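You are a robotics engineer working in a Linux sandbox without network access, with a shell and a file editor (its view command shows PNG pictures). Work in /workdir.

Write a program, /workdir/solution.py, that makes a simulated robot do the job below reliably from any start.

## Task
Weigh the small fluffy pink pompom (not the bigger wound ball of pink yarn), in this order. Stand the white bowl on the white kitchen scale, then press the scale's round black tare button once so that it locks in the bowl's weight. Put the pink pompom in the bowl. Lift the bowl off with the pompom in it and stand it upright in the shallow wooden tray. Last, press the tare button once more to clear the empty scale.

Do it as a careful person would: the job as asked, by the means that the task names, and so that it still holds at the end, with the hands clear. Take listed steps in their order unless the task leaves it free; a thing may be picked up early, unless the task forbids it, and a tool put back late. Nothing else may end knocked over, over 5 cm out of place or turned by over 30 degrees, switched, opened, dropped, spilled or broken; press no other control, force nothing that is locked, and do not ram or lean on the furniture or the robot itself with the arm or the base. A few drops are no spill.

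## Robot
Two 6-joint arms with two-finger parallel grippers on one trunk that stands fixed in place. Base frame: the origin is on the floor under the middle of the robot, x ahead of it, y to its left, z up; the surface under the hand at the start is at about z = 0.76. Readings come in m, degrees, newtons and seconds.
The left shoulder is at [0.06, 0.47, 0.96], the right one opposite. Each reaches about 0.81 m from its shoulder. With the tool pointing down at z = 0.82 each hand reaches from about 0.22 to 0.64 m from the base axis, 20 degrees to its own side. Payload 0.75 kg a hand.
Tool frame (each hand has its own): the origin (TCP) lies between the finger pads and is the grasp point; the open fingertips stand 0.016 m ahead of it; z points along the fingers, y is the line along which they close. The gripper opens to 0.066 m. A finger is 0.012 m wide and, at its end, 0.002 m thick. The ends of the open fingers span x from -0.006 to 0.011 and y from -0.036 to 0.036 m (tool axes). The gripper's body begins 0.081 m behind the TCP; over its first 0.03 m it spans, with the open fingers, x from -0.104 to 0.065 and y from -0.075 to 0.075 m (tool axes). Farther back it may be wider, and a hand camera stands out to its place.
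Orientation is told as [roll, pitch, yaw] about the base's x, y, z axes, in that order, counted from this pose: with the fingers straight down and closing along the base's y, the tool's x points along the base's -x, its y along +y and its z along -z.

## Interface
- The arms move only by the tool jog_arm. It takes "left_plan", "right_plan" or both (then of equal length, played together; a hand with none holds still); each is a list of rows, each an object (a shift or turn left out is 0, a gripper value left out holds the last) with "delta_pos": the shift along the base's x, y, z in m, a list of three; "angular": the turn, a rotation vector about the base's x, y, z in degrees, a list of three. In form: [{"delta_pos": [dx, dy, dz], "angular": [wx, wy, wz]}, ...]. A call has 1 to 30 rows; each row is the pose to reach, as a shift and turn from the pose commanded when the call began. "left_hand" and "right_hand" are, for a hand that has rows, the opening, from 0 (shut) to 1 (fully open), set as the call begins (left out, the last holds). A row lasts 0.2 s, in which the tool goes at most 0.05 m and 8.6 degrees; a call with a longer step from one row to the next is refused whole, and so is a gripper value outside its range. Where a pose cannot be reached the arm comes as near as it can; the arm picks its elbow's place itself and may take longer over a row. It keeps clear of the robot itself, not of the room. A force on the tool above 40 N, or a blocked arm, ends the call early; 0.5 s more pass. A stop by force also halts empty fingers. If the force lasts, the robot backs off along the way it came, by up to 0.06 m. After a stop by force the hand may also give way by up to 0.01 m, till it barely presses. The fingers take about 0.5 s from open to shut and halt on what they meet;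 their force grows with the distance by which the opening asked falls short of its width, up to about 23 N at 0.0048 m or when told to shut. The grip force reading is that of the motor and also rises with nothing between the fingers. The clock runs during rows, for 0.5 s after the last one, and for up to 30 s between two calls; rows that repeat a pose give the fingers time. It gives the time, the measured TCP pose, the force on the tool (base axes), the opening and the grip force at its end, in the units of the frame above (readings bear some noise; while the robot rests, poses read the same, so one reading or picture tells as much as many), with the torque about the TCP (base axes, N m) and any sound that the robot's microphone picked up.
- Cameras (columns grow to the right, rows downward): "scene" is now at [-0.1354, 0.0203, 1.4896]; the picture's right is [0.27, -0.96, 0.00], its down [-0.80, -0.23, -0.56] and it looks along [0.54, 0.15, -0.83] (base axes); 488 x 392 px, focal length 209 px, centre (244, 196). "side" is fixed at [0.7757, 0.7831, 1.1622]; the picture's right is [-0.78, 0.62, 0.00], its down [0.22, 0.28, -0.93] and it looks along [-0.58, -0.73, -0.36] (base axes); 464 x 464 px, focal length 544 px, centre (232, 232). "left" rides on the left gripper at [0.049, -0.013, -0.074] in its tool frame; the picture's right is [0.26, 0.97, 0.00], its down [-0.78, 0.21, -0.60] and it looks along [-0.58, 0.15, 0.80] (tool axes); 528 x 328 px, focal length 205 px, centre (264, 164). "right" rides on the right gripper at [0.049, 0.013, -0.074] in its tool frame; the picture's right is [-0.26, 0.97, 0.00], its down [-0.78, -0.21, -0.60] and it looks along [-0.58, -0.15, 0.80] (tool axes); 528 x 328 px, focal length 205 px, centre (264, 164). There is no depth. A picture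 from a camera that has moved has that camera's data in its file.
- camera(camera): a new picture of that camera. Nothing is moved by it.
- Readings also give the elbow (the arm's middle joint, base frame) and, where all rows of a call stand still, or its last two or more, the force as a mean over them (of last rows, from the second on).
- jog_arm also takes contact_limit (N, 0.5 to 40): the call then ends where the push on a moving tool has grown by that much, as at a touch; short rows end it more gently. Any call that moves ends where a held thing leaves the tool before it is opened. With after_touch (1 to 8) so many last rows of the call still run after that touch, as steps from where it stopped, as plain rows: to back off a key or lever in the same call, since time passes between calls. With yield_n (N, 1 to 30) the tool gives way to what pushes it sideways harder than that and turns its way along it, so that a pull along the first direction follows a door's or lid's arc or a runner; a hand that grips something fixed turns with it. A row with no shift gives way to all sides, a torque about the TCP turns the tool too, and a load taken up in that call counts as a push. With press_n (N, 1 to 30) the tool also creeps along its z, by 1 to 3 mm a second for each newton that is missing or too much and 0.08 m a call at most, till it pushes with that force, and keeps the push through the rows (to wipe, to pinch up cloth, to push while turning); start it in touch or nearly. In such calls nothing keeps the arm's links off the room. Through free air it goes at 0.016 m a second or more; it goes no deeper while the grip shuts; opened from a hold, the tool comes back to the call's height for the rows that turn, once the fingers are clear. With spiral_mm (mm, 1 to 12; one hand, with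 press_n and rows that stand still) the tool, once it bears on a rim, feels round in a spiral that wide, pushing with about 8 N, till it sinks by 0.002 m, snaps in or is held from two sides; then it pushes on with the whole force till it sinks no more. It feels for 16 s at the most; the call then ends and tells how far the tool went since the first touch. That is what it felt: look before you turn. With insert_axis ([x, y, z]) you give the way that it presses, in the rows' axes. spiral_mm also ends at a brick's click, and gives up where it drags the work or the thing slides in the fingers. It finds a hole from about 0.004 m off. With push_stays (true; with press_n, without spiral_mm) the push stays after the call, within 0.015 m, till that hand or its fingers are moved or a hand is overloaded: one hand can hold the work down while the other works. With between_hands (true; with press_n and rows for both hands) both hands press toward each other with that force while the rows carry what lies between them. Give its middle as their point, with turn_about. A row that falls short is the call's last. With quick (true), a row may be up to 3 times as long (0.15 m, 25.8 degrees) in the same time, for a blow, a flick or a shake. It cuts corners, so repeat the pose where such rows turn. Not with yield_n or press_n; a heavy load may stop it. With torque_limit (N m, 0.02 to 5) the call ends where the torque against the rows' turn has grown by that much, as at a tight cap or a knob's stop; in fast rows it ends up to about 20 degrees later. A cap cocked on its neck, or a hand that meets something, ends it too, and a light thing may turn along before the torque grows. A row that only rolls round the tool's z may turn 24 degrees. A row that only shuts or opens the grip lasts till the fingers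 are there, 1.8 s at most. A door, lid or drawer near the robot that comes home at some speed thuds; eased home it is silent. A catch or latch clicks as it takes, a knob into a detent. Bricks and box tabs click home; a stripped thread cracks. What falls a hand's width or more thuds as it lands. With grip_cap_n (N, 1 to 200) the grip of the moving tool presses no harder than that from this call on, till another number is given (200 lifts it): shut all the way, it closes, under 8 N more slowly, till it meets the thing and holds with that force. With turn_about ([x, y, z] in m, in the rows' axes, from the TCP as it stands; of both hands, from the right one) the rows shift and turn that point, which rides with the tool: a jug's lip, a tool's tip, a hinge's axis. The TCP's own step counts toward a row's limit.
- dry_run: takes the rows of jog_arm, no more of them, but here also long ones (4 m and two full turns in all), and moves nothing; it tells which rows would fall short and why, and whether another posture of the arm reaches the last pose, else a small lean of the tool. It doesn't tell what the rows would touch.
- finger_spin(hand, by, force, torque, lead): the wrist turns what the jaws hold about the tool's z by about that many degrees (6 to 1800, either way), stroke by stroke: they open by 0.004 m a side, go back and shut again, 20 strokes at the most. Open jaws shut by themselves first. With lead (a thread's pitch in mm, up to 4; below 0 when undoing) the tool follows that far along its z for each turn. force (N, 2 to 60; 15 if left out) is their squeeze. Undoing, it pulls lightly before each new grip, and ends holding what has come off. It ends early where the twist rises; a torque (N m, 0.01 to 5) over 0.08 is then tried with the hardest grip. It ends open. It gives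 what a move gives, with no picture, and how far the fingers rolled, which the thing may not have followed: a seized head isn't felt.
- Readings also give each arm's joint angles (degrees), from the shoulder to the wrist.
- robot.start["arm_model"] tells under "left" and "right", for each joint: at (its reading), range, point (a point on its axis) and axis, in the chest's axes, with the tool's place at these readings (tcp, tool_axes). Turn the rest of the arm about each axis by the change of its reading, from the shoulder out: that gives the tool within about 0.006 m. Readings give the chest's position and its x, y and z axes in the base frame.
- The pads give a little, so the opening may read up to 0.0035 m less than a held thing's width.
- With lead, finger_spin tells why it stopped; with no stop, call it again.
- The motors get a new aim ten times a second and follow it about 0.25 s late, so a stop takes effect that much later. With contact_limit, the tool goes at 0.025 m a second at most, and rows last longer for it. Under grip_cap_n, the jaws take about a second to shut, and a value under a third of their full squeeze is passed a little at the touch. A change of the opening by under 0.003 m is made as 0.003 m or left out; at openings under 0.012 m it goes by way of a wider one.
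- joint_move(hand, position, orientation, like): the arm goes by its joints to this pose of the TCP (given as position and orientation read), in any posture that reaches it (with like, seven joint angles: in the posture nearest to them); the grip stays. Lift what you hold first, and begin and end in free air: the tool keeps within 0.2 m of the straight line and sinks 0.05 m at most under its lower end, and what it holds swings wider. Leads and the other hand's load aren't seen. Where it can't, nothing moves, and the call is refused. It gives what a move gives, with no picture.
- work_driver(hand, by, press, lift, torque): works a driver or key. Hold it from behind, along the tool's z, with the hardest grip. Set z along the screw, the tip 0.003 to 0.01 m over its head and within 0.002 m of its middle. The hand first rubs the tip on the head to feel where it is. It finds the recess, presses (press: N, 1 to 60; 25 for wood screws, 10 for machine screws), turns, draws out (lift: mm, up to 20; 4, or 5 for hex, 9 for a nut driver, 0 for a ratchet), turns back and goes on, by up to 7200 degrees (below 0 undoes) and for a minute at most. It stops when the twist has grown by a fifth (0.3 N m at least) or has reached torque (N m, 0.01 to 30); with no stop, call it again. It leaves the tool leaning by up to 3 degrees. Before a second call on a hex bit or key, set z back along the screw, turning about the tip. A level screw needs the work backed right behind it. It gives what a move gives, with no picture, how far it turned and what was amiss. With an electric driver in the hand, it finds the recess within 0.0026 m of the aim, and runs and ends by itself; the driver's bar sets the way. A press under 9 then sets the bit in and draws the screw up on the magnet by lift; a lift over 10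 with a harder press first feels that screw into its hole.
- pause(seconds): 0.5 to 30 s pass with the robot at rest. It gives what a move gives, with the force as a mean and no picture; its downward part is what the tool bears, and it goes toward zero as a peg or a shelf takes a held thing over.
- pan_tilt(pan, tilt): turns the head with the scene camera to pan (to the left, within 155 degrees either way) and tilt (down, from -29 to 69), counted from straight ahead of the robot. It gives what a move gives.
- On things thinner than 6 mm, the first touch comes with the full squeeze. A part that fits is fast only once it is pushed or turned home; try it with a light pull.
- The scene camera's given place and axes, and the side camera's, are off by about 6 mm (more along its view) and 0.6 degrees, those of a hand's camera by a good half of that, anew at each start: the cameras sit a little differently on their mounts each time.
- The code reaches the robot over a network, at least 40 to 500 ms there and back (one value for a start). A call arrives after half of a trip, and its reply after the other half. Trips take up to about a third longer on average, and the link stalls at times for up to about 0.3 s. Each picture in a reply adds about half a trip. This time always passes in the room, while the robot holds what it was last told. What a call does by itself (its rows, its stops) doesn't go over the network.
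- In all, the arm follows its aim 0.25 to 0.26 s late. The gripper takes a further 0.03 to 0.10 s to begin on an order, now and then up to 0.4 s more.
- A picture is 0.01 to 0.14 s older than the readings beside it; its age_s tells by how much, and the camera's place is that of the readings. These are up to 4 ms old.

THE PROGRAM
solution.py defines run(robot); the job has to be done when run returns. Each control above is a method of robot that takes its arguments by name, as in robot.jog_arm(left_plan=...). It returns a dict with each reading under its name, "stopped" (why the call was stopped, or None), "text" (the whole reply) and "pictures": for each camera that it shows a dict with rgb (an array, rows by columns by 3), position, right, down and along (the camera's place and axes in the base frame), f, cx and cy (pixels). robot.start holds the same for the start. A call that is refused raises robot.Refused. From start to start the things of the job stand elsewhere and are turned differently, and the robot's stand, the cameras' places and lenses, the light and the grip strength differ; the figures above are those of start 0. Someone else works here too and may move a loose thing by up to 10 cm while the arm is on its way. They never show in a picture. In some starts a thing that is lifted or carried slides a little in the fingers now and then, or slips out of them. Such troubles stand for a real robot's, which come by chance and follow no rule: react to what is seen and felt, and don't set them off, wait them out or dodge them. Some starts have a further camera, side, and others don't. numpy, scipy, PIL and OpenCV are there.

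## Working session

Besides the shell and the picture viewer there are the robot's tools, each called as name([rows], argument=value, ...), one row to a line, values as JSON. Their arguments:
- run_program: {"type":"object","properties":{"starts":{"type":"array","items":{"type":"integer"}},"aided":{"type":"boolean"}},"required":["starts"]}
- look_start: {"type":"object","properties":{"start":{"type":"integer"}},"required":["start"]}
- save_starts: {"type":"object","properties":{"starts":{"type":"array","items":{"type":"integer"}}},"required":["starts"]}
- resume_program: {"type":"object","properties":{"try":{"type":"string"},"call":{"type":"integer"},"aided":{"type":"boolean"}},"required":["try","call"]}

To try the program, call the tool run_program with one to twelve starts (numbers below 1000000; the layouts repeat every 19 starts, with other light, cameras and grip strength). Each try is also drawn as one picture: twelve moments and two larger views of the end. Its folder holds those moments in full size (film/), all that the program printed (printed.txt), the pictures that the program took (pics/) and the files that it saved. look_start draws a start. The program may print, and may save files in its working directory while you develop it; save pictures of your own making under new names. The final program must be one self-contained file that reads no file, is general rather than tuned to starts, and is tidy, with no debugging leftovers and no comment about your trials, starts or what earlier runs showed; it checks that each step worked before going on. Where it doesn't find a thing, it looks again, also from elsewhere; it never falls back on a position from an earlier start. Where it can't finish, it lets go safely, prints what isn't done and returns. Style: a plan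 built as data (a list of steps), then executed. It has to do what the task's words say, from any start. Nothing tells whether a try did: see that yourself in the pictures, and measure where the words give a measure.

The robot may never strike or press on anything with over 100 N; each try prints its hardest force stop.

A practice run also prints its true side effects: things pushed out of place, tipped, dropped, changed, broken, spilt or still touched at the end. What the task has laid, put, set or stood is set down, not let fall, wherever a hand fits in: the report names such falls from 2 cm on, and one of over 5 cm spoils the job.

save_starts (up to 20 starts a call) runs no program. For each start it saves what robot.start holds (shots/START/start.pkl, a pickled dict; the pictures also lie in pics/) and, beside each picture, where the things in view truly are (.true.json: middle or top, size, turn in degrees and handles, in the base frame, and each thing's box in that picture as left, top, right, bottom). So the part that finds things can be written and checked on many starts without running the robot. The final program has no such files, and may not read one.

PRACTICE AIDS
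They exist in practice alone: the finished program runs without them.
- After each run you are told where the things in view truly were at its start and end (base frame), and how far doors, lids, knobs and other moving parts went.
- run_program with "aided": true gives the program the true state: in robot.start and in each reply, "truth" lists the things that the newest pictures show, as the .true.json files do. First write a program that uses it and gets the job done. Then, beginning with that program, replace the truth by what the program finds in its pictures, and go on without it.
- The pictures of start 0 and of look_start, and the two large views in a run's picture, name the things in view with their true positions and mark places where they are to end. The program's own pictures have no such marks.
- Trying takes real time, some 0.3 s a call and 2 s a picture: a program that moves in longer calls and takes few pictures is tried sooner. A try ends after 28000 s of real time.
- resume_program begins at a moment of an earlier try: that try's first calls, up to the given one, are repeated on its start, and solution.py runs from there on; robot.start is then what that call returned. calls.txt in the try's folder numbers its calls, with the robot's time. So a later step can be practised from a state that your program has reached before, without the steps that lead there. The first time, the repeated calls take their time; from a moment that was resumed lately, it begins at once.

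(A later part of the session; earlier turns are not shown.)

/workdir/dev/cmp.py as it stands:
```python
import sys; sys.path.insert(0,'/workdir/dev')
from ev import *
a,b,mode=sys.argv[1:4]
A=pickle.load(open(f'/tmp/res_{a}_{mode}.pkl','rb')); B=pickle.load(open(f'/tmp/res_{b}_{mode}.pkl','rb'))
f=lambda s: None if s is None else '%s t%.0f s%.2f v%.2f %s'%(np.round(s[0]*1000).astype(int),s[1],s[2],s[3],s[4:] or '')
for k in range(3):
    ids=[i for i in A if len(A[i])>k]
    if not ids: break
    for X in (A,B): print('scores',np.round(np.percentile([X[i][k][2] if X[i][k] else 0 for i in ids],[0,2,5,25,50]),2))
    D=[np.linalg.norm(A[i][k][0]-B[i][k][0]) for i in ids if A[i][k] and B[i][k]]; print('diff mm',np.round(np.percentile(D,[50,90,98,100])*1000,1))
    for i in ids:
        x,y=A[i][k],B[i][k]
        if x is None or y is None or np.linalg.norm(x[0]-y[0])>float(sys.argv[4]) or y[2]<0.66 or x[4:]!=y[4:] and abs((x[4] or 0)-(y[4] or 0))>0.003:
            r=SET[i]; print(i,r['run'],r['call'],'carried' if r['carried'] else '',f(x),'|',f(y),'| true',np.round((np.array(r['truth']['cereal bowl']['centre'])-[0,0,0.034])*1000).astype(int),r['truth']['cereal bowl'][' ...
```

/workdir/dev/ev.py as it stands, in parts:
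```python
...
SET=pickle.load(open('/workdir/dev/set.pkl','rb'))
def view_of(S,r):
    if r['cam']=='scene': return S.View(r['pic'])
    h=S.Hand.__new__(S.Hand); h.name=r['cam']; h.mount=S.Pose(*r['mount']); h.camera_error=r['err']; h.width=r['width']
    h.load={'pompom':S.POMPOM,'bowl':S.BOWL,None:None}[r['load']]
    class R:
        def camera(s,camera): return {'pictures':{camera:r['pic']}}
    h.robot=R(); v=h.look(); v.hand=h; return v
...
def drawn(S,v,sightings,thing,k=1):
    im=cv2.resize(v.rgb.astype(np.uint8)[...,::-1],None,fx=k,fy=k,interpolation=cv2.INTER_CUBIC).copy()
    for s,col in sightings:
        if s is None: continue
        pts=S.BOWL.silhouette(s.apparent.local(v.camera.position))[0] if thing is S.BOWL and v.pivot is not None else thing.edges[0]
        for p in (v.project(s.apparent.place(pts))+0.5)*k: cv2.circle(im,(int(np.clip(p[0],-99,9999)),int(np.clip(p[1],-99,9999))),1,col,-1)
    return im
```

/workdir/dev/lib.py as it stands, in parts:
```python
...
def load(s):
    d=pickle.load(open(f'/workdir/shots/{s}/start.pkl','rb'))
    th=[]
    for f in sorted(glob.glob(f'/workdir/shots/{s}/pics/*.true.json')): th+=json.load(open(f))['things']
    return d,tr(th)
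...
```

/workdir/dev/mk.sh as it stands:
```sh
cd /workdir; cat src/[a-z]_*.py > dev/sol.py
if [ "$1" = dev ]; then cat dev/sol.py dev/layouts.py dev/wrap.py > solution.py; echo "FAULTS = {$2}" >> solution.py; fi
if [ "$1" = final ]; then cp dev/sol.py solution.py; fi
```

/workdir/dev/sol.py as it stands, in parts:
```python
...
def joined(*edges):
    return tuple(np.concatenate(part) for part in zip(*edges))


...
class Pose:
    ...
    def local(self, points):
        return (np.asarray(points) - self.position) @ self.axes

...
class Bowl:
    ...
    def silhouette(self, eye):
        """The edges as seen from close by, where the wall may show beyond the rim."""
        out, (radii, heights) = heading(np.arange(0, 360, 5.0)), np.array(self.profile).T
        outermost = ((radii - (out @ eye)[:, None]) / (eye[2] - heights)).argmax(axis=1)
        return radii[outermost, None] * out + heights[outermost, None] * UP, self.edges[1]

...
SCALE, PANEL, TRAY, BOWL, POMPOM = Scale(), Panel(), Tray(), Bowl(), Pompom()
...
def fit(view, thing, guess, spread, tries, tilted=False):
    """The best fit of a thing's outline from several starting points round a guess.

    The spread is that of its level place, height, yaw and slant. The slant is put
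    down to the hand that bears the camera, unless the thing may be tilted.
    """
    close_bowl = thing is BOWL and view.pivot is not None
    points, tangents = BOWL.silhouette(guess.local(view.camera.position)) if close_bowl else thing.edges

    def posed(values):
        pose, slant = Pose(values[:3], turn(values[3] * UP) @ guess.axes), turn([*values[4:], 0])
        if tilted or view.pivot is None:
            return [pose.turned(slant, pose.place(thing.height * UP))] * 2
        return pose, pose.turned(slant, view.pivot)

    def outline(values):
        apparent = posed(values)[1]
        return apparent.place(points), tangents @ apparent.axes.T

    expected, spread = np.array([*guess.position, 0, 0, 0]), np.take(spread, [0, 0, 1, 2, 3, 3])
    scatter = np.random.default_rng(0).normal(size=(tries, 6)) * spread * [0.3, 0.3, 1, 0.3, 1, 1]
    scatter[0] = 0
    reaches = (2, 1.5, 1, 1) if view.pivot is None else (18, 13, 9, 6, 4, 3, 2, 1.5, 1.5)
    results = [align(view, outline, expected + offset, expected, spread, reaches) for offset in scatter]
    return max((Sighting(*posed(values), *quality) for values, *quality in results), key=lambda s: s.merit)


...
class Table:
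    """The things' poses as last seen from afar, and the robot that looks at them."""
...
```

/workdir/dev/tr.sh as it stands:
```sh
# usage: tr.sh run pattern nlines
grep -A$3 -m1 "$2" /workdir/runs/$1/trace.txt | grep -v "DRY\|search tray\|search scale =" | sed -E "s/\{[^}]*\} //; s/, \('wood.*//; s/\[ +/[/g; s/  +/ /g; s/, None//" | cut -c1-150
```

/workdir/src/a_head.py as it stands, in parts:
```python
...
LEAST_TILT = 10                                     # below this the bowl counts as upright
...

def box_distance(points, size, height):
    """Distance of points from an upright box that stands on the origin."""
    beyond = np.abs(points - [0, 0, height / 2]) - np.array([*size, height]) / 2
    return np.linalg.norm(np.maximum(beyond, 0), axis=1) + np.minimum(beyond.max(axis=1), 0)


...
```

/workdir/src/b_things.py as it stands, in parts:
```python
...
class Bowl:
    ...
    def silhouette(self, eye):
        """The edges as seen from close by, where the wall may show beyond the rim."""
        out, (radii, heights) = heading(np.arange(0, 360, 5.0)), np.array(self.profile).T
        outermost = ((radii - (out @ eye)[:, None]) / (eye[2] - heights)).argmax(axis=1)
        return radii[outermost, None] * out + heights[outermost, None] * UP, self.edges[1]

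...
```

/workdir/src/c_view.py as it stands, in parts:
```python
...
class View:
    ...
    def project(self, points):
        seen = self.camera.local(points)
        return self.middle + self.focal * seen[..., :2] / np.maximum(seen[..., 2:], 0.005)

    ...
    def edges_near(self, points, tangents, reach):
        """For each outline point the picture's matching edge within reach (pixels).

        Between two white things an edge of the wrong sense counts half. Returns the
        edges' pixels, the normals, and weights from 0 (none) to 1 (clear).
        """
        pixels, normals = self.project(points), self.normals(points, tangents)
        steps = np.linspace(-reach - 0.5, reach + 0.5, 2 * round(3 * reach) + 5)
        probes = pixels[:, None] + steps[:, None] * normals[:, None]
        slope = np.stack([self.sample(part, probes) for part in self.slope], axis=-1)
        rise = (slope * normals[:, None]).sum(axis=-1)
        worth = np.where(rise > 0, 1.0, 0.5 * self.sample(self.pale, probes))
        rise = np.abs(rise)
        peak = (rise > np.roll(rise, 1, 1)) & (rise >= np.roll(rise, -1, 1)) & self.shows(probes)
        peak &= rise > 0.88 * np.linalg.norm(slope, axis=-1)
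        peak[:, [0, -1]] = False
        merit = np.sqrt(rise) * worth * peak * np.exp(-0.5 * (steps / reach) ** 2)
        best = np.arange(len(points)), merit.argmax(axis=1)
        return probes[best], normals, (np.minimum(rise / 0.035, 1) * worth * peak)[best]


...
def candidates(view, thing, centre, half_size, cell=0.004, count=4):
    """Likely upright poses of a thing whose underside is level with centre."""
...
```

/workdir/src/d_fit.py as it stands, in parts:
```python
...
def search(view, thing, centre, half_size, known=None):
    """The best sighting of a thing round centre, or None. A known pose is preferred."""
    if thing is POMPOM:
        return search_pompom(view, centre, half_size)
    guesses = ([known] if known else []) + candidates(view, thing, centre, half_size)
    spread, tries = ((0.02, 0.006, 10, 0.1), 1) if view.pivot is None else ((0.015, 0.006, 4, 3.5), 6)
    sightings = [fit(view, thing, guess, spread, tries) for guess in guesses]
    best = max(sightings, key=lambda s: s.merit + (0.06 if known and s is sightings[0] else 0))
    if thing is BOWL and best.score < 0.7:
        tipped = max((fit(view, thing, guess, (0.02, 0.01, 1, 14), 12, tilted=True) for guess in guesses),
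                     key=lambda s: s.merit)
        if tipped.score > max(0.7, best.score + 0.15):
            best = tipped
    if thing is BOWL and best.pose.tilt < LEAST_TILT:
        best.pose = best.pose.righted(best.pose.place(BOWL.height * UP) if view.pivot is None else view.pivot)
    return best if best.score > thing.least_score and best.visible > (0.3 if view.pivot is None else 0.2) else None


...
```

View /tmp/v.png

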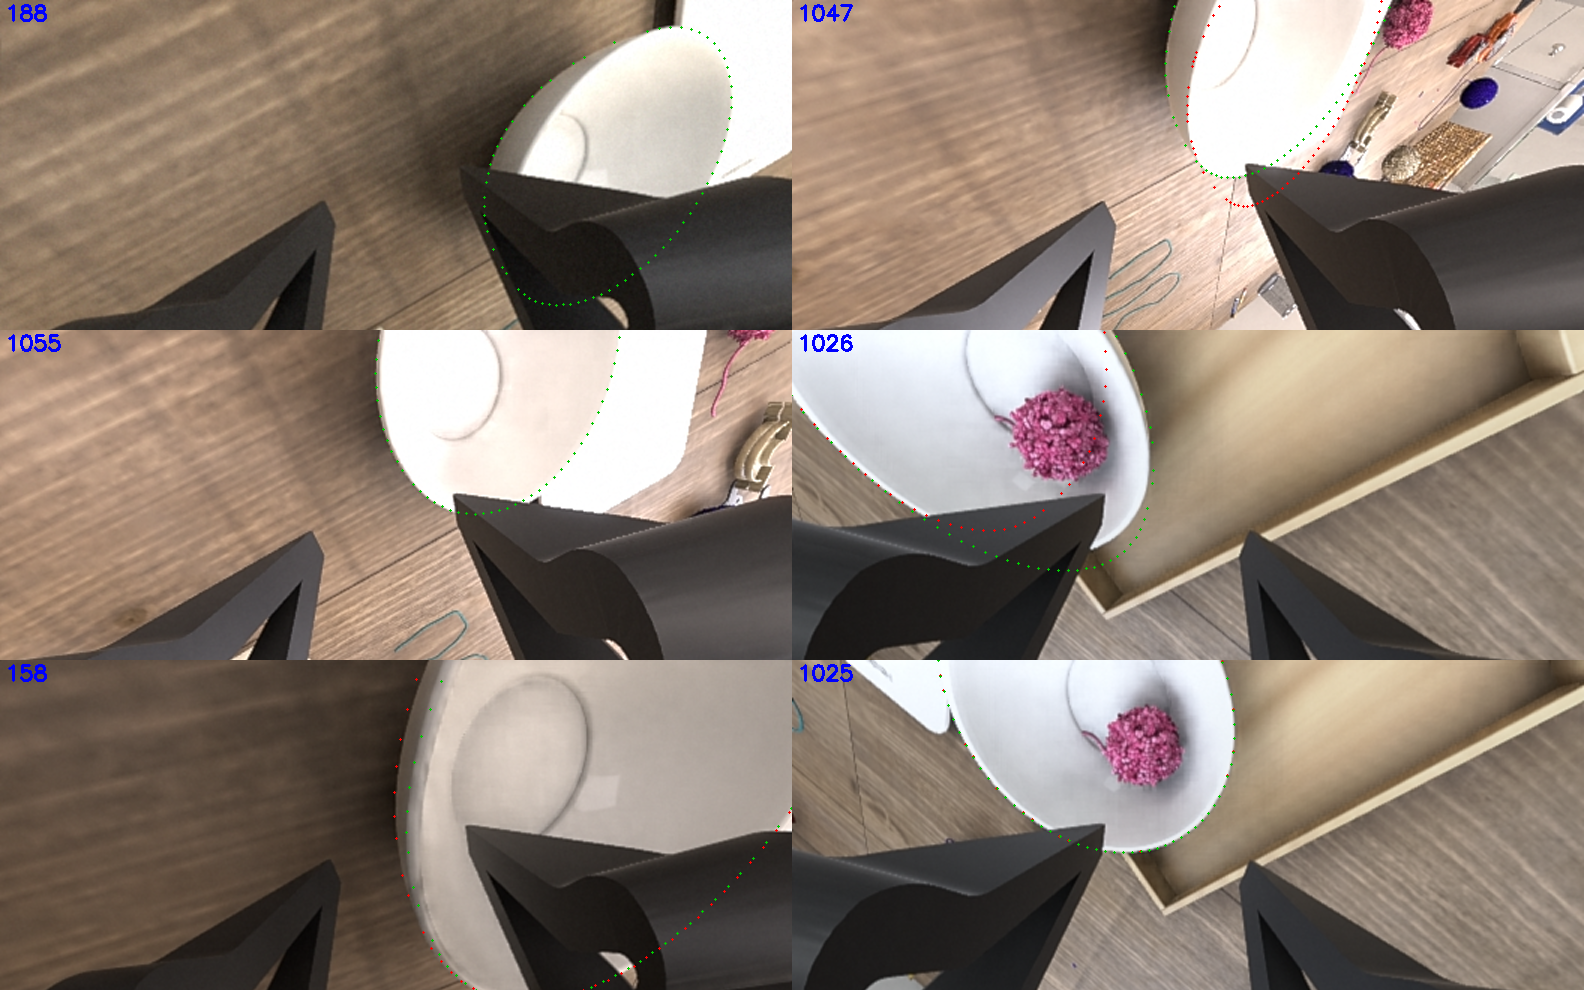

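```bash
cd /workdir && bash dev/tr.sh 013_start6 "FAULT" 95 | grep -v "seated\|search pompom" | cut -c1-135; echo; bash dev/tr.sh 013_start14 "FAULT" 40 | grep -v "seated\|search pompom" | cut -c1-135 | grep "PIC\|search\|SET"
```

```text
 ## FAULT
119 t142 l d [-8 22 -1] [0 0 2] -> [0.3375, 0.2972, 0.8597] F [11.0, -7.7, -6.9] w 0.0096 33 ('B', [0.386, 0.253, 0.848], 2) 
120 t144 l d [0 0 0] [0 0 0] -> [0.3394, 0.2966, 0.8636] F [5.0, -5.0, -6.8] w 0.0397 0 
121 t146 l d [0 0 0] [0 0 0] -> [0.3394, 0.2977, 0.8639] F [5.2, -4.8, 0.5] w 0.0038 33 
 !! SETBACK the bowl hangs loose in the fingers
122 t148 l d [0 0 0] [0 0 0] -> [0.3393, 0.2978, 0.8639] F [5.6, -4.1, 0.9] w 0.0038 33 
123 t149 l d [0 0 8] [0 0 0] -> [0.3356, 0.2996, 0.8654] F [1.8, 0.0, -15.3] w 0.0038 33 
124 t150 l d [4 -2 7] [0 -1 0] -> [0.3383, 0.2982, 0.8708] F [-0.4, -1.0, -13.8] w 0.0041 33 ('B', [0.395, 0.252, 0.828], 2) 
125 t154 l d [0 0 0] [0 0 0] -> [0.3451, 0.2944, 0.8618] F [2.5, 0.4, 7.9] w 0.0038 33 
 lower left = 0.0069
126 t156 l d [0 0 0] [0 0 0] -> [0.345, 0.2946, 0.8614] F [1.5, 1.3, 5.8] w 0.0464 0 
127 t157 l d [-20 15 64] [0 0 0] -> [0.3215, 0.3094, 0.9145] F [-0.2, -0.9, -9.1] w 0.0464 0 
128 t160 l d [-22 111 136] [17 11 -39] -> [0.3046, 0.4172, 1.0545] F [-2.4, -1.4, -8.2] w 0.0661 0 
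130 PIC scene [('cere', [0.412, 0.26, 0.81], 27), ('pomp', [0.416, 0.279, 0.795])
 search bowl = None
132 PIC scene [('cere', [0.412, 0.26, 0.81], 27), ('pomp', [0.416, 0.279, 0.795])
 search bowl = S([0.4193 0.2644 0.7574] yaw0 tilt0 slant[-0. 0.] s0.64 v1.00)
 choose left = P([0.3249 0.3721 0.815 ] [-19. 0. 45.])
 choose left = P([0.402 0.3311 0.815 ] [-19. -0. 10.])
135 t166 l d [91 -51 -135] [-17 -2 9] -> [0.3951, 0.3681, 0.9276] F [1.2, -1.0, 6.5] w 0.0461 0 
136 t166 l d [1 -2 -9] [-1 1 0] -> [0.3962, 0.3658, 0.9179] F [-0.7, 0.3, 5.9] w 0.0461 0 
137 PIC left [('cere', [0.412, 0.26, 0.81], 27), ('pomp', [0.416, 0.279, 0.795])
 search bowl = S([0.3889 0.2908 0.7679] yaw-0 tilt0 slant[-7. 3.] s0.78 v0.47)
138 t168 l d [-19 42 0] [-7 3 0] -> [0.3785, 0.4066, 0.9141] F [7.9, -1.0, 1.1] w 0.0461 0 
139 t169 l d [-2 1 4] [0 0 0] -> [0.3759, 0.4085, 0.9144] F [10.8, -0.8, -2.8] w 0.0461 0 
140 t170 l d [-2 -31 -44] [7 -4 0] -> [0.3746, 0.3798, 0.8806] F [1.4, 0.3, 7.3] w 0.0461 0 
141 t171 l d [0 -2 -10] [1 1 0] -> [0.3735, 0.377, 0.8692] F [-2.3, 1.1, 5.1] w 0.0461 0 
142 PIC left [('cere', [0.412, 0.26, 0.81], 27), ('pomp', [0.416, 0.279, 0.795])
 search bowl = S([0.385 0.2504 0.766 ] yaw-2 tilt22 slant[0. 0.] s1.00 v0.35)
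 !! SETBACK the bowl isn't where it was
143 t173 l d [-3 19 58] [0 0 0] -> [0.3663, 0.394, 0.9141] F [0.1, -1.1, -10.5] w 0.0461 0 
144 t174 l d [-66 26 136] [18 0 -10] -> [0.3064, 0.4199, 1.0519] F [1.9, 1.1, -7.9] w 0.0661 0 
146 PIC scene [('cere', [0.412, 0.26, 0.81], 27), ('pomp', [0.416, 0.279, 0.795])
 search bowl = S([0.4245 0.2504 0.7714] yaw-2 tilt24 slant[0. 0.] s0.86 v1.00)
 choose left = P([0.3245 0.3723 0.815 ] [-19. 0. 45.])
 choose left = P([0.3732 0.3052 0.812 ] [-23. 23. 58.])
149 t180 l d [51 -58 -147] [-32 10 61] -> [0.3551, 0.3624, 0.9173] F [0.4, -0.6, 6.2] w 0.0461 0 
150 t181 l d [3 -1 -12] [-2 1 1] -> [0.3574, 0.3613, 0.9051] F [1.5, 0.5, 7.5] w 0.0461 0 
151 PIC left [('cere', [0.412, 0.26, 0.81], 27), ('pomp', [0.416, 0.279, 0.795])
 search bowl = S([0.3827 0.249 0.7652] yaw-2 tilt23 slant[0. 0.] s1.00 v0.54)
152 t183 l d [-33 -5 4] [2 3 -1] -> [0.3274, 0.3581, 0.9017] F [12.2, -0.3, -5.2] w 0.0461 0 
153 t184 l d [-4 -3 6] [0 -1 0] -> [0.3225, 0.3554, 0.9075] F [11.7, -0.1, -3.7] w 0.0461 0 
 choose left = P([0.3687 0.2832 0.8262] [-10. 22. 81.])
155 t185 l d [-10 -32 15] [4 6 18] -> [0.3062, 0.3243, 0.9179] F [1.7, 1.0, -6.8] w 0.0461 0 
156 t186 l d [6 -1 4] [-1 -1 0] -> [0.3107, 0.3229, 0.922] F [1.2, 0.2, -7.9] w 0.0461 0 
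157 PIC left [('cere', [0.412, 0.26, 0.81], 27), ('pomp', [0.416, 0.279, 0.795])
 search bowl = S([0.3904 0.2478 0.7669] yaw-2 tilt23 slant[0. -2.] s1.00 v0.46)
158 t188 l d [17 -21 -49] [0 0 0] -> [0.3321, 0.3025, 0.8848] F [0.1, 1.7, 5.9] w 0.0461 0 
159 t188 l d [-6 -1 -11] [1 2 0] -> [0.3279, 0.2997, 0.8745] F [1.6, 1.0, 7.1] w 0.0461 0 
160 PIC left [('cere', [0.412, 0.26, 0.81], 27), ('pomp', [0.416, 0.279, 0.795])
 search bowl = S([0.3912 0.2407 0.7706] yaw-3 tilt23 slant[-1. -2.] s0.99 v0.39)
161 t191 l d [8 -26 -47] [0 -1 -1] -> [0.3341, 0.2751, 0.8262] F [-1.7, 2.3, 6.6] w 0.0461 0 
162 PIC left [('cere', [0.412, 0.26, 0.81], 27), ('pomp', [0.416, 0.279, 0.795])
 search bowl = S([0.3924 0.2334 0.7706] yaw-4 tilt23 slant[3. 0.] s0.95 v0.25)
163 t194 l d [0 0 0] [0 0 0] -> [0.3343, 0.2752, 0.8257] F [-1.3, 3.3, 5.0] w 0.0099 33 ('B', [0.41, 0.261, 0.81], 28) 
164 t195 l d [0 0 45] [0 0 0] -> [0.328, 0.2783, 0.8559] F [-0.8, -1.7, -14.9] w 0.0096 33 ('B', [0.4, 0.261, 0.836], 29) 
165 t196 l d [6 -3 15] [-1 -2 0] -> [0.3343, 0.2745, 0.8707] F [-0.3, -1.0, -15.6] w 0.0096 33 ('B', [0.407, 0.257, 0.854], 30) 
166 t198 l d [-12 -18 -4] [20 -12 0] -> [0.3258, 0.2576, 0.8745] F [-5.7, 7.5, -5.1] w 0.0096 32 ('B', [0.393, 0.249, 0.856], 7) 
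167 t199 l d [-3 -1 -8] [0 1 1] -> [0.3241, 0.2563, 0.8698] F [-5.3, 6.5, 1.4] w 0.0096 33 ('B', [0.392, 0.248, 0.851], 7) 
168 PIC left [('cere', [0.391, 0.248, 0.851], 7), ('pomp', [0.398, 0.271, 0.844])
 droop left = 0.0
169 t200 l d [-7 28 -3] [0 0 -8] -> [0.3171, 0.282, 0.8601] F [10.1, -9.7, -7.2] w 0.0096 33 ('B', [0.383, 0.264, 0.842], 6) 
170 t201 l d [-10 28 6] [-1 -1 -8] -> [0.3074, 0.3086, 0.8677] F [11.0, -8.4, -6.6] w 0.0096 33 ('B', [0.371, 0.279, 0.854], 8) 
171 t202 l d [-8 28 -1] [1 0 -8] -> [0.2998, 0.3362, 0.8684] F [11.3, -8.2, -10.6] w 0.0096 32 ('B', [0.36, 0.297, 0.857], 8) 
172 t204 l d [-9 27 -2] [1 0 -8] -> [0.2917, 0.3623, 0.8674] F [12.1, -6.9, -9.0] w 0.0096 33 ('B', [0.347, 0.314, 0.858], 8) 
173 PIC left [('cere', [0.346, 0.315, 0.858], 8), ('pomp', [0.364, 0.329, 0.851])
 droop left = 0.0
174 PIC scene [('cere', [0.346, 0.315, 0.858], 8), ('pomp', [0.364, 0.33, 0.851])
 search bowl = S([0.3672 0.3262 0.8134] yaw0 tilt0 slant[-0. -0.] s0.80 v0.85)
 seat_from tray = None
175 t206 l d [0 1 -44] [1 0 0] -> [0.2932, 0.3641, 0.8306] F [1.6, 1.9, 4.9] w 0.0096 33 ('B', [0.35, 0.321, 0.821], 6) 
176 t207 l d [-2 -1 -7] [1 1 0] -> [0.291, 0.3632, 0.823] F [3.2, 1.4, 5.5] w 0.0096 33 ('B', [0.348, 0.321, 0.812], 6) 
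177 t212 l d [0 0 0] [0 0 0] -> [0.2907, 0.3625, 0.8127] F [-2.0, 2.4, 7.3] w 0.0096 33 ('B', [0.348, 0.321, 0.801], 6) 
 lower left = 0.0028
178 t214 l d [0 0 0] [0 0 0] -> [0.2902, 0.3634, 0.8121] F [-1.9, 1.4, 1.8] w 0.0458 0 
179 t215 l d [-29 29 111] [0 0 0] -> [0.2592, 0.393, 0.9143] F [2.1, -0.6, -9.2] w 0.0458 0 
180 t217 l d [41 27 136] [19 7 -44] -> [0.3024, 0.4199, 1.0552] F [-8.8, 2.9, -7.7] w 0.0658 0 

 !! SETBACK the bowl has left the fingers
126 PIC scene [('cere', [0.384, 0.206, 0.797], 5), ('pomp', [0.397, 0.195, 0.789])
 search bowl = S([0.4031 0.194 0.7588] yaw0 tilt0 slant[-0. -0.] s0.77 v1.00)
131 PIC left [('cere', [0.384, 0.206, 0.797], 5), ('pomp', [0.397, 0.195, 0.789])
 search bowl = S([0.3908 0.197 0.7665] yaw0 tilt0 slant[2. -0.] s0.91 v0.51)
137 PIC left [('cere', [0.384, 0.206, 0.797], 5), ('pomp', [0.397, 0.195, 0.789])
 search bowl = S([0.3899 0.1999 0.7716] yaw0 tilt0 slant[3. 1.] s0.78 v0.44)
139 PIC left [('cere', [0.384, 0.206, 0.797], 5), ('pomp', [0.397, 0.195, 0.789])
 search bowl = S([0.3881 0.2029 0.772 ] yaw0 tilt0 slant[2. 1.] s0.87 v0.31)
143 PIC left [('cere', [0.385, 0.204, 0.852], 6), ('pomp', [0.397, 0.19, 0.844])
```

```bash
cd /workdir && sed -i 's/0.5 \* self.sample(self.pale, probes)/0.6 * self.sample(self.pale, probes)/; s/wrong sense counts half/wrong sense counts too, for less/' src/c_view.py && bash dev/mk.sh && python3 - <<'EOF'
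import sys; sys.path.insert(0,'/workdir/dev')
from ev import *
import sol as S, time
ims=[]
for i,r in enumerate(SET):
    b=r['truth']['cereal bowl']
    if r['cam']=='scene' and not r['carried'] and (b['tilt']>3 or (r['run'],r['call']) in (('013_start9',34),('012_start10',94),('013_start10',129))):
        v=view_of(S,r); true=np.array(b['centre'])
        gs=S.candidates(v,S.BOWL,S.Table.middle,S.Table.half_size)
        up=max((S.fit(v,S.BOWL,g,(0.02,0.006,10,0.1),1) for g in gs),key=lambda s:s.merit)
        o=[]
        for tries,sp in ((12,14),(30,18),(60,18)):
            t0=time.time(); tp=max((S.fit(v,S.BOWL,g,(0.02,0.01,1,sp),tries,tilted=True) for g in gs),key=lambda s:s.merit); o.append('t%.0f s%.2f (%.1fs)'%(tp.pose.tilt,tp.score,time.time()-t0))
        print(i,r['run'],r['call'],b['tilt'],'up s%.2f'%up.score,np.round(up.pose.position-true,3),o)
        im=drawn(S,v,[(up,(0,0,255)),(tp,(0,200,0))],S.BOWL,k=6); c=(v.project(true)*6).astype(int); ims.append(im[c[1]-190:c[1]+190,c[0]-200:c[0]+200])
while len(ims)%4: ims.append(0*ims[0])
cv2.imwrite('/tmp/v.png',np.vstack([np.hstack(ims[k:k+4]) for k in range(0,len(ims),4)]))
EOF
```

```text
628 012_start10 94 0 up s0.76 [ 0.02  -0.01  -0.046] ['t6 s0.90 (0.2s)', 't7 s0.90 (0.4s)', 't7 s0.90 (0.8s)']
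874 013_start10 129 0 up s0.72 [ 0.02   0.003 -0.049] ['t6 s0.94 (0.2s)', 't7 s0.94 (0.4s)', 't6 s0.94 (0.7s)']
913 013_start14 126 5 up s0.78 [ 0.019 -0.012 -0.038] ['t10 s1.00 (0.1s)', 't10 s1.00 (0.4s)', 't10 s1.00 (0.7s)']
1023 013_start6 130 27 up s0.55 [ 0.003  0.006 -0.051] ['t14 s0.65 (0.1s)', 't15 s0.67 (0.4s)', 't16 s0.72 (0.8s)']
1024 013_start6 132 27 up s0.62 [ 0.007  0.005 -0.052] ['t20 s0.70 (0.2s)', 't24 s0.77 (0.4s)', 't24 s0.77 (0.8s)']
1027 013_start6 146 27 up s0.54 [ 0.004  0.007 -0.051] ['t16 s0.68 (0.2s)', 't22 s0.97 (0.4s)', 't24 s0.97 (0.8s)']
1045 013_start9 34 0 up s0.84 [ 0.012 -0.009 -0.029] ['t6 s0.87 (0.2s)', 't9 s0.88 (0.4s)', 't9 s0.88 (0.8s)']
```

View /tmp/v.png

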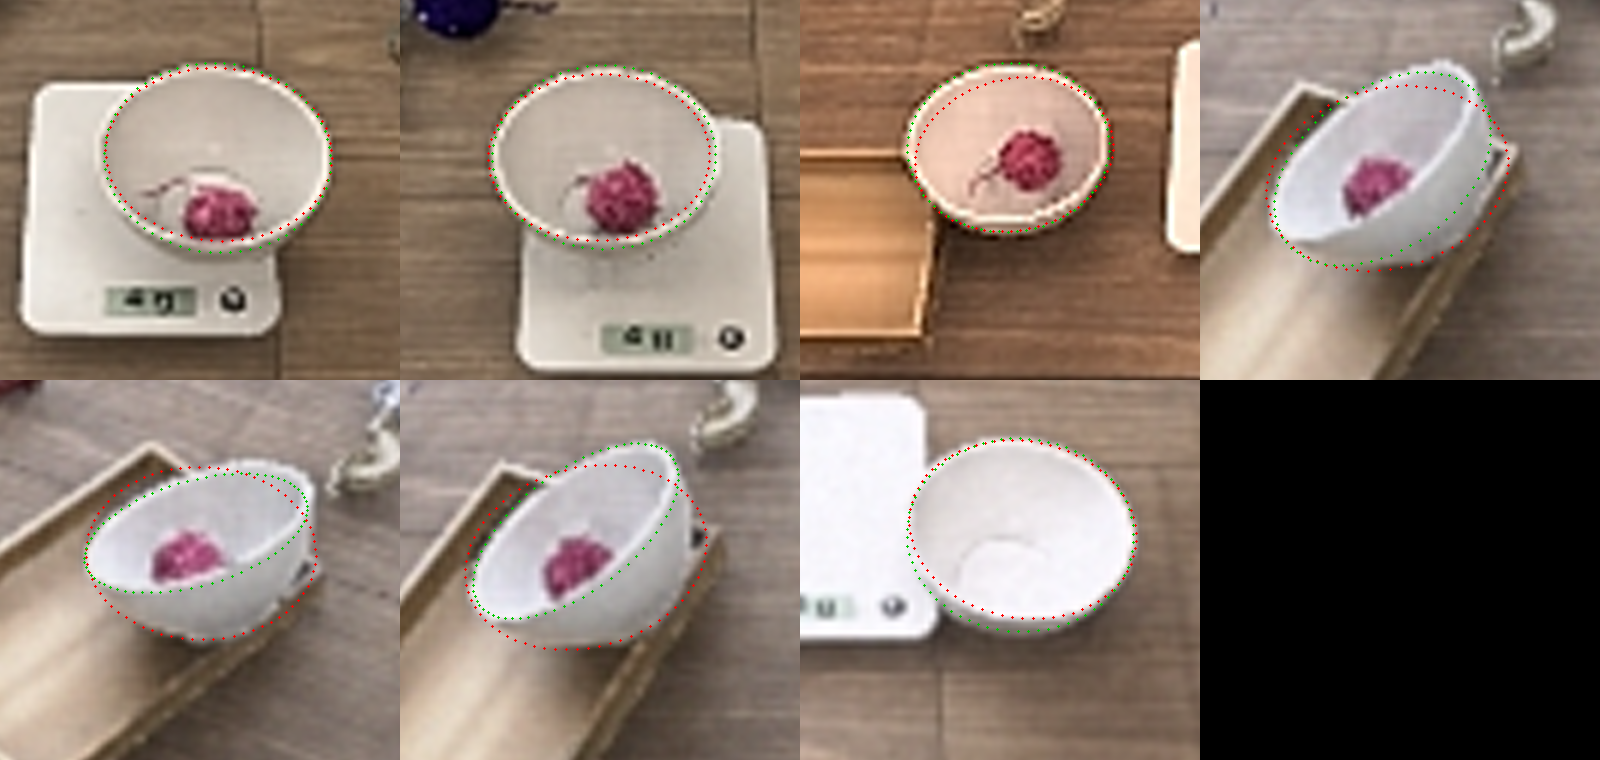

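```bash
cd /workdir && python3 - <<'EOF'
s=open('dev/sol.py').read()
old_a="""    close_bowl = thing is BOWL and view.pivot is not None
    points, tangents = BOWL.silhouette(guess.local(view.camera.position)) if close_bowl else thing.edges
"""
assert old_a in s
open('dev/sol_c.py','w').write(s.replace(old_a,"""    points, tangents = BOWL.silhouette(guess.local(view.camera.position)) if thing is BOWL else thing.edges
"""))
open('dev/sol_d.py','w').write(s.replace(old_a,old_a+"""    if thing is BOWL and view.pivot is None:
        p, t = BOWL.silhouette(guess.local(view.camera.position)); k = p[:, 2] < 0.05
        points, tangents = joined((points, tangents), (p[k], t[k]))
"""))
EOF
export OMP_NUM_THREADS=1 OPENBLAS_NUM_THREADS=1; for m in sol_old sol sol_c sol_d; do timeout 140 python3 dev/e_bowl.py $m scene; echo $m $?; done
```

```text
sol_old 0
sol 0
sol_c 0
sol_d 0
```

```bash
cd /workdir && cat > dev/sc.py <<'EOF'
import sys; sys.path.insert(0,'/workdir/dev')
from ev import *
for m in sys.argv[1:]:
    A=pickle.load(open(f'/tmp/res_{m}_scene.pkl','rb')); print(m)
    G={}
    for i,res in A.items():
        r=SET[i]; b=r['truth']['cereal bowl']; z=b['centre'][2]
        if b['tilt']>12 and not r['carried']: print('    tilted',i,res[0] and (np.round(res[0][0],3),round(res[0][1]),round(res[0][2],2))); continue
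        kind='carried' if r['carried'] else 'scale' if z>0.805 else 'tray' if z>0.7965 else 'table'
        base=res[1][0][:2] if len(res)>1 and res[1] else None
        if base is not None: G.setdefault(r['run'],base)
    rows={}
    for i,res in A.items():
        r=SET[i]; b=r['truth']['cereal bowl']; z=b['centre'][2]
        if b['tilt']>12 and not r['carried']: continue
        kind='carried' if r['carried'] else 'scale' if z>0.805 else 'tray' if z>0.7965 else 'table'
        s=res[0]; rows.setdefault(kind,[]).append([*((s[0][:2]-G[r['run']])*1000),s[1],s[2],i] if s else [np.nan,np.nan,0,0,i])
        if len(res)>1:
            for k,n in ((1,'SCALE'),(2,'TRAY')):
                s=res[k]; rows.setdefault(n,[]).append([*((s[0][:2]-G[r['run']])*1000),s[1],s[2],i] if s else [np.nan,np.nan,0,0,i])
    for k,R in rows.items():
        R=np.array(R); e=np.hypot(*(R[:,:2]-np.nanmedian(R[:,:2],0)).T)
        print('  ',k.ljust(8),len(R),'bias',np.round(np.nanmedian(R[:,:2],0),1),'err',np.round(np.nanpercentile(e,[50,90,100]),1),'score',np.round(np.percentile(R[:,3],[0,5,50]),2),'none',R[np.isnan(e),4].astype(int),'tilted',int((R[:,2]>5).sum()),'far',R[e>12,4].astype(int))
EOF
python3 dev/sc.py sol_old sol sol_c sol_d
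```

```text
sol_old
    tilted 1023 None
    tilted 1024 (array([-0.009, -0.002,  0.034]), 0, np.float64(0.64))
    tilted 1027 (array([0.014, 0.011, 0.034]), 24, np.float64(0.86))
   table    48 bias [ 1.1 -1.4] err [ 2.8  4.6 18.7] score [0.72 0.73 0.89] none [] tilted 0 far [886]
   SCALE    263 bias [-0.3  0. ] err [0.4 1.6 2.3] score [0.85 0.89 0.94] none [] tilted 0 far []
   TRAY     263 bias [1.2 0.8] err [4.1 6.1 8.5] score [0.75 0.83 0.91] none [] tilted 0 far []
   carried  66 bias [1.6 2.8] err [ 4.5  8.7 20. ] score [0.58 0.65 0.79] none [] tilted 0 far [487]
   scale    159 bias [ 2.3 -0.3] err [ 1.7  5.2 11.5] score [0.61 0.71 0.88] none [] tilted 1 far []
   tray     56 bias [2.1 1.9] err [ 3.7  6.6 14.6] score [0.71 0.81 0.94] none [] tilted 0 far [913]
sol
    tilted 1023 None
    tilted 1024 (array([-0.009, -0.002,  0.034]), 0, np.float64(0.62))
    tilted 1027 None
   table    48 bias [ 1.  -1.4] err [ 2.6  4.7 18.2] score [0.79 0.83 0.89] none [] tilted 0 far [886]
   SCALE    263 bias [-0.2  0. ] err [0.4 1.6 2.2] score [0.86 0.89 0.94] none [] tilted 0 far []
   TRAY     263 bias [1.2 0.8] err [4.1 6.1 7.4] score [0.75 0.83 0.91] none [] tilted 0 far []
   carried  66 bias [2.1 2.3] err [ 4.2  8.6 13.7] score [0.65 0.71 0.81] none [] tilted 1 far [  25 1034]
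   scale    159 bias [ 3.3 -0.4] err [2.8 5.3 8.4] score [0.67 0.73 0.91] none [] tilted 0 far []
   tray     56 bias [1.9 1.8] err [ 3.8  6.5 14.4] score [0.72 0.81 0.94] none [] tilted 0 far [913]
sol_c
    tilted 1023 (array([-0.   ,  0.006,  0.034]), 14, np.float64(0.78))
    tilted 1024 (array([0.002, 0.005, 0.034]), 17, np.float64(0.89))
    tilted 1027 (array([0.002, 0.004, 0.034]), 17, np.float64(0.84))
   table    48 bias [ 2.2 -2.2] err [2.5 4.4 5.5] score [0.89 0.9  1.  ] none [] tilted 0 far []
   SCALE    263 bias [-0.2  0. ] err [0.4 1.5 2.3] score [0.86 0.89 0.94] none [] tilted 0 far []
   TRAY     263 bias [1.2 0.8] err [4.1 6.1 7.4] score [0.75 0.83 0.91] none [] tilted 0 far []
   carried  66 bias [11.1  2.7] err [ 5.9 10.1 16.5] score [0.69 0.77 0.86] none [] tilted 14 far [ 441  634 1034]
   scale    159 bias [ 9.4 -0.3] err [2.1 3.5 6.1] score [0.79 0.87 0.93] none [] tilted 0 far []
   tray     56 bias [5.  3.1] err [5.3 7.8 8.5] score [0.86 0.9  0.99] none [] tilted 0 far []
sol_d
    tilted 1023 (array([-0.002,  0.005,  0.034]), 14, np.float64(0.71))
    tilted 1024 (array([-0.003,  0.003,  0.034]), 14, np.float64(0.71))
    tilted 1027 (array([-0.002,  0.005,  0.034]), 14, np.float64(0.71))
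   table    48 bias [ 0.6 -1.3] err [2.5 4.2 5.6] score [0.8  0.82 0.93] none [] tilted 0 far []
   SCALE    263 bias [-0.2  0. ] err [0.4 1.6 2.3] score [0.86 0.89 0.94] none [] tilted 0 far []
   TRAY     263 bias [1.2 0.8] err [4.1 6.1 7.4] score [0.75 0.83 0.91] none [] tilted 0 far []
   carried  66 bias [4.2 2.4] err [ 3.3  7.3 14.8] score [0.   0.58 0.7 ] none [161 990] tilted 2 far [1034]
   scale    159 bias [ 5.  -0.5] err [4.  5.9 7.4] score [0.68 0.72 0.81] none [] tilted 0 far []
   tray     56 bias [2.6 2. ] err [3.5 6.1 8.1] score [0.79 0.86 0.91] none [] tilted 0 far []
```

```bash
cd /workdir && python3 - <<'EOF'
def sub(path, old, new):
    s = open(path).read()
    assert s.count(old) == 1, (path, old, s.count(old))
    open(path, 'w').write(s.replace(old, new))
sub('src/d_fit.py', """    close_bowl = thing is BOWL and view.pivot is not None
    points, tangents = BOWL.silhouette(guess.local(view.camera.position)) if close_bowl else thing.edges
""", """    wall_shows = thing is BOWL and (tilted or view.pivot is not None)
    points, tangents = BOWL.silhouette(guess.local(view.camera.position)) if wall_shows else thing.edges
""")
sub('src/a_head.py', "def box_distance", "def box_distance") 
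sub('src/b_things.py', "The edges as seen from close by, where the wall may show beyond the rim.", "The edges as seen from an eye, to which the wall may show beyond the rim.")
s=open('src/d_fit.py').read()
a=s.index("    if thing is BOWL and best.score < 0.7:"); b=s.index("    if thing is BOWL and best.pose.tilt < LEAST_TILT")
s=s[:a]+"""    if thing is BOWL and best.score < 0.8:
        for _ in range(3):
            tipped = max((fit(view, BOWL, guess, (0.02, 0.01, 1, 14), 12, tilted=True) for guess in guesses),
                         key=lambda s: s.merit)
            guesses = [tipped.pose]
        if tipped.score > max(0.7, best.score + 0.15) and tipped.pose.tilt >= LEAST_TILT:
            best = tipped
"""+s[b:]
open('src/d_fit.py','w').write(s)
EOF
bash dev/mk.sh; export OMP_NUM_THREADS=1 OPENBLAS_NUM_THREADS=1; python3 dev/e_bowl.py sol scene; python3 dev/sc.py sol; python3 dev/e_bowl.py sol hand; python3 dev/cmp.py sol_old sol hand 0.004
```

```text
sol
    tilted 1023 (array([0.007, 0.011, 0.034]), 23, np.float64(0.9))
    tilted 1024 (array([0.008, 0.008, 0.034]), 22, np.float64(0.93))
    tilted 1027 (array([0.006, 0.01 , 0.034]), 22, np.float64(0.89))
   table    48 bias [ 1.  -1.4] err [ 2.6  4.7 18.2] score [0.79 0.83 0.89] none [] tilted 0 far [886]
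   SCALE    263 bias [-0.2  0. ] err [0.4 1.6 2.2] score [0.86 0.89 0.94] none [] tilted 0 far []
   TRAY     263 bias [1.2 0.8] err [4.1 6.1 7.4] score [0.75 0.83 0.91] none [] tilted 0 far []
   carried  66 bias [2.1 2.5] err [ 4.3  9.6 28.4] score [0.62 0.71 0.82] none [] tilted 3 far [   6   25  487 1034]
   scale    159 bias [ 3.4 -0.5] err [2.9 6.  8.7] score [0.66 0.7  0.91] none [] tilted 0 far []
   tray     56 bias [1.9 1.8] err [ 3.8  6.5 14.4] score [0.72 0.81 0.94] none [] tilted 0 far [913]
scores [0.   0.67 0.72 0.89 0.95]
scores [0.57 0.74 0.79 0.92 0.96]
diff mm [ 0.2  2.1 11.2 33.3]
3 008_start0 19  [ 296 -178  761] t0 s0.95 v0.26  | [ 303 -176  759] t0 s0.87 v0.35  | true [ 302 -178  760] 0
188 009_start15 16  None | [ 410 -179  760] t0 s0.66 v0.46  | true [ 422 -184  760] 0
207 009_start15 96  [461   8 783] t0 s0.87 v0.43  | [460   1 786] t0 s0.59 v0.43  | true [456   0 778] 0
210 009_start15 109  [466   9 783] t0 s0.84 v0.54  | [459   3 783] t0 s0.83 v0.54  | true [456   0 778] 0
224 009_start17 10  [ 376 -204  759] t0 s0.63 v0.33  | [ 377 -209  761] t0 s0.84 v0.32  | true [ 371 -209  760] 0
340 009_start21 94  [458   0 778] t0 s0.95 v0.28  | [461   2 775] t0 s0.96 v0.29  | true [457   2 778] 0
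758 012_start6 136  [334 296 768] t0 s0.75 v0.22  | [335 284 780] t12 s0.96 v0.25  | true [358 304 764] 0
834 012_start8 135  [466  -1 786] t0 s1.00 v0.46  | [462  -2 789] t0 s0.97 v0.46  | true [463   4 778] 0
889 013_start14 18  [ 391 -331  764] t0 s0.79 v0.33  | [ 391 -332  763] t0 s0.63 v0.36  | true [ 383 -323  760] 0
1001 013_start6 24  [ 417 -191  759] t0 s0.70 v0.39  | [ 416 -194  764] t0 s0.89 v0.36  | true [ 408 -193  760] 0
1026 013_start6 142  [367 252 770] t0 s0.62 v0.22  | [386 250 766] t22 s1.00 v0.35  | true [412 260 776] 27
1030 013_start6 160  [408 262 772] t0 s0.71 v0.39  | [394 240 774] t23 s0.99 v0.39  | true [412 260 776] 27
1046 013_start9 39  [ 393 -126  785] t30 s0.72 v0.40  | [ 376 -136  759] t0 s0.80 v0.44  | true [ 374 -136  760] 0
1047 013_start9 45  [ 379 -131  779] t0 s0.71 v0.57  | [ 361 -148  762] t0 s0.57 v0.54  | true [ 374 -136  760] 0
1049 013_start9 53  None | [ 377 -136  758] t0 s0.78 v0.44  | true [ 374 -136  760] 0
1051 013_start9 61  [ 395 -131  788] t29 s0.73 v0.36  | [ 376 -135  761] t0 s0.77 v0.47  | true [ 374 -136  760] 0
1053 013_start9 69  None | [ 376 -136  758] t0 s0.78 v0.47  | true [ 374 -136  760] 0
1055 013_start9 77  None | [ 376 -136  756] t0 s0.72 v0.46  | true [ 374 -136  760] 0
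```

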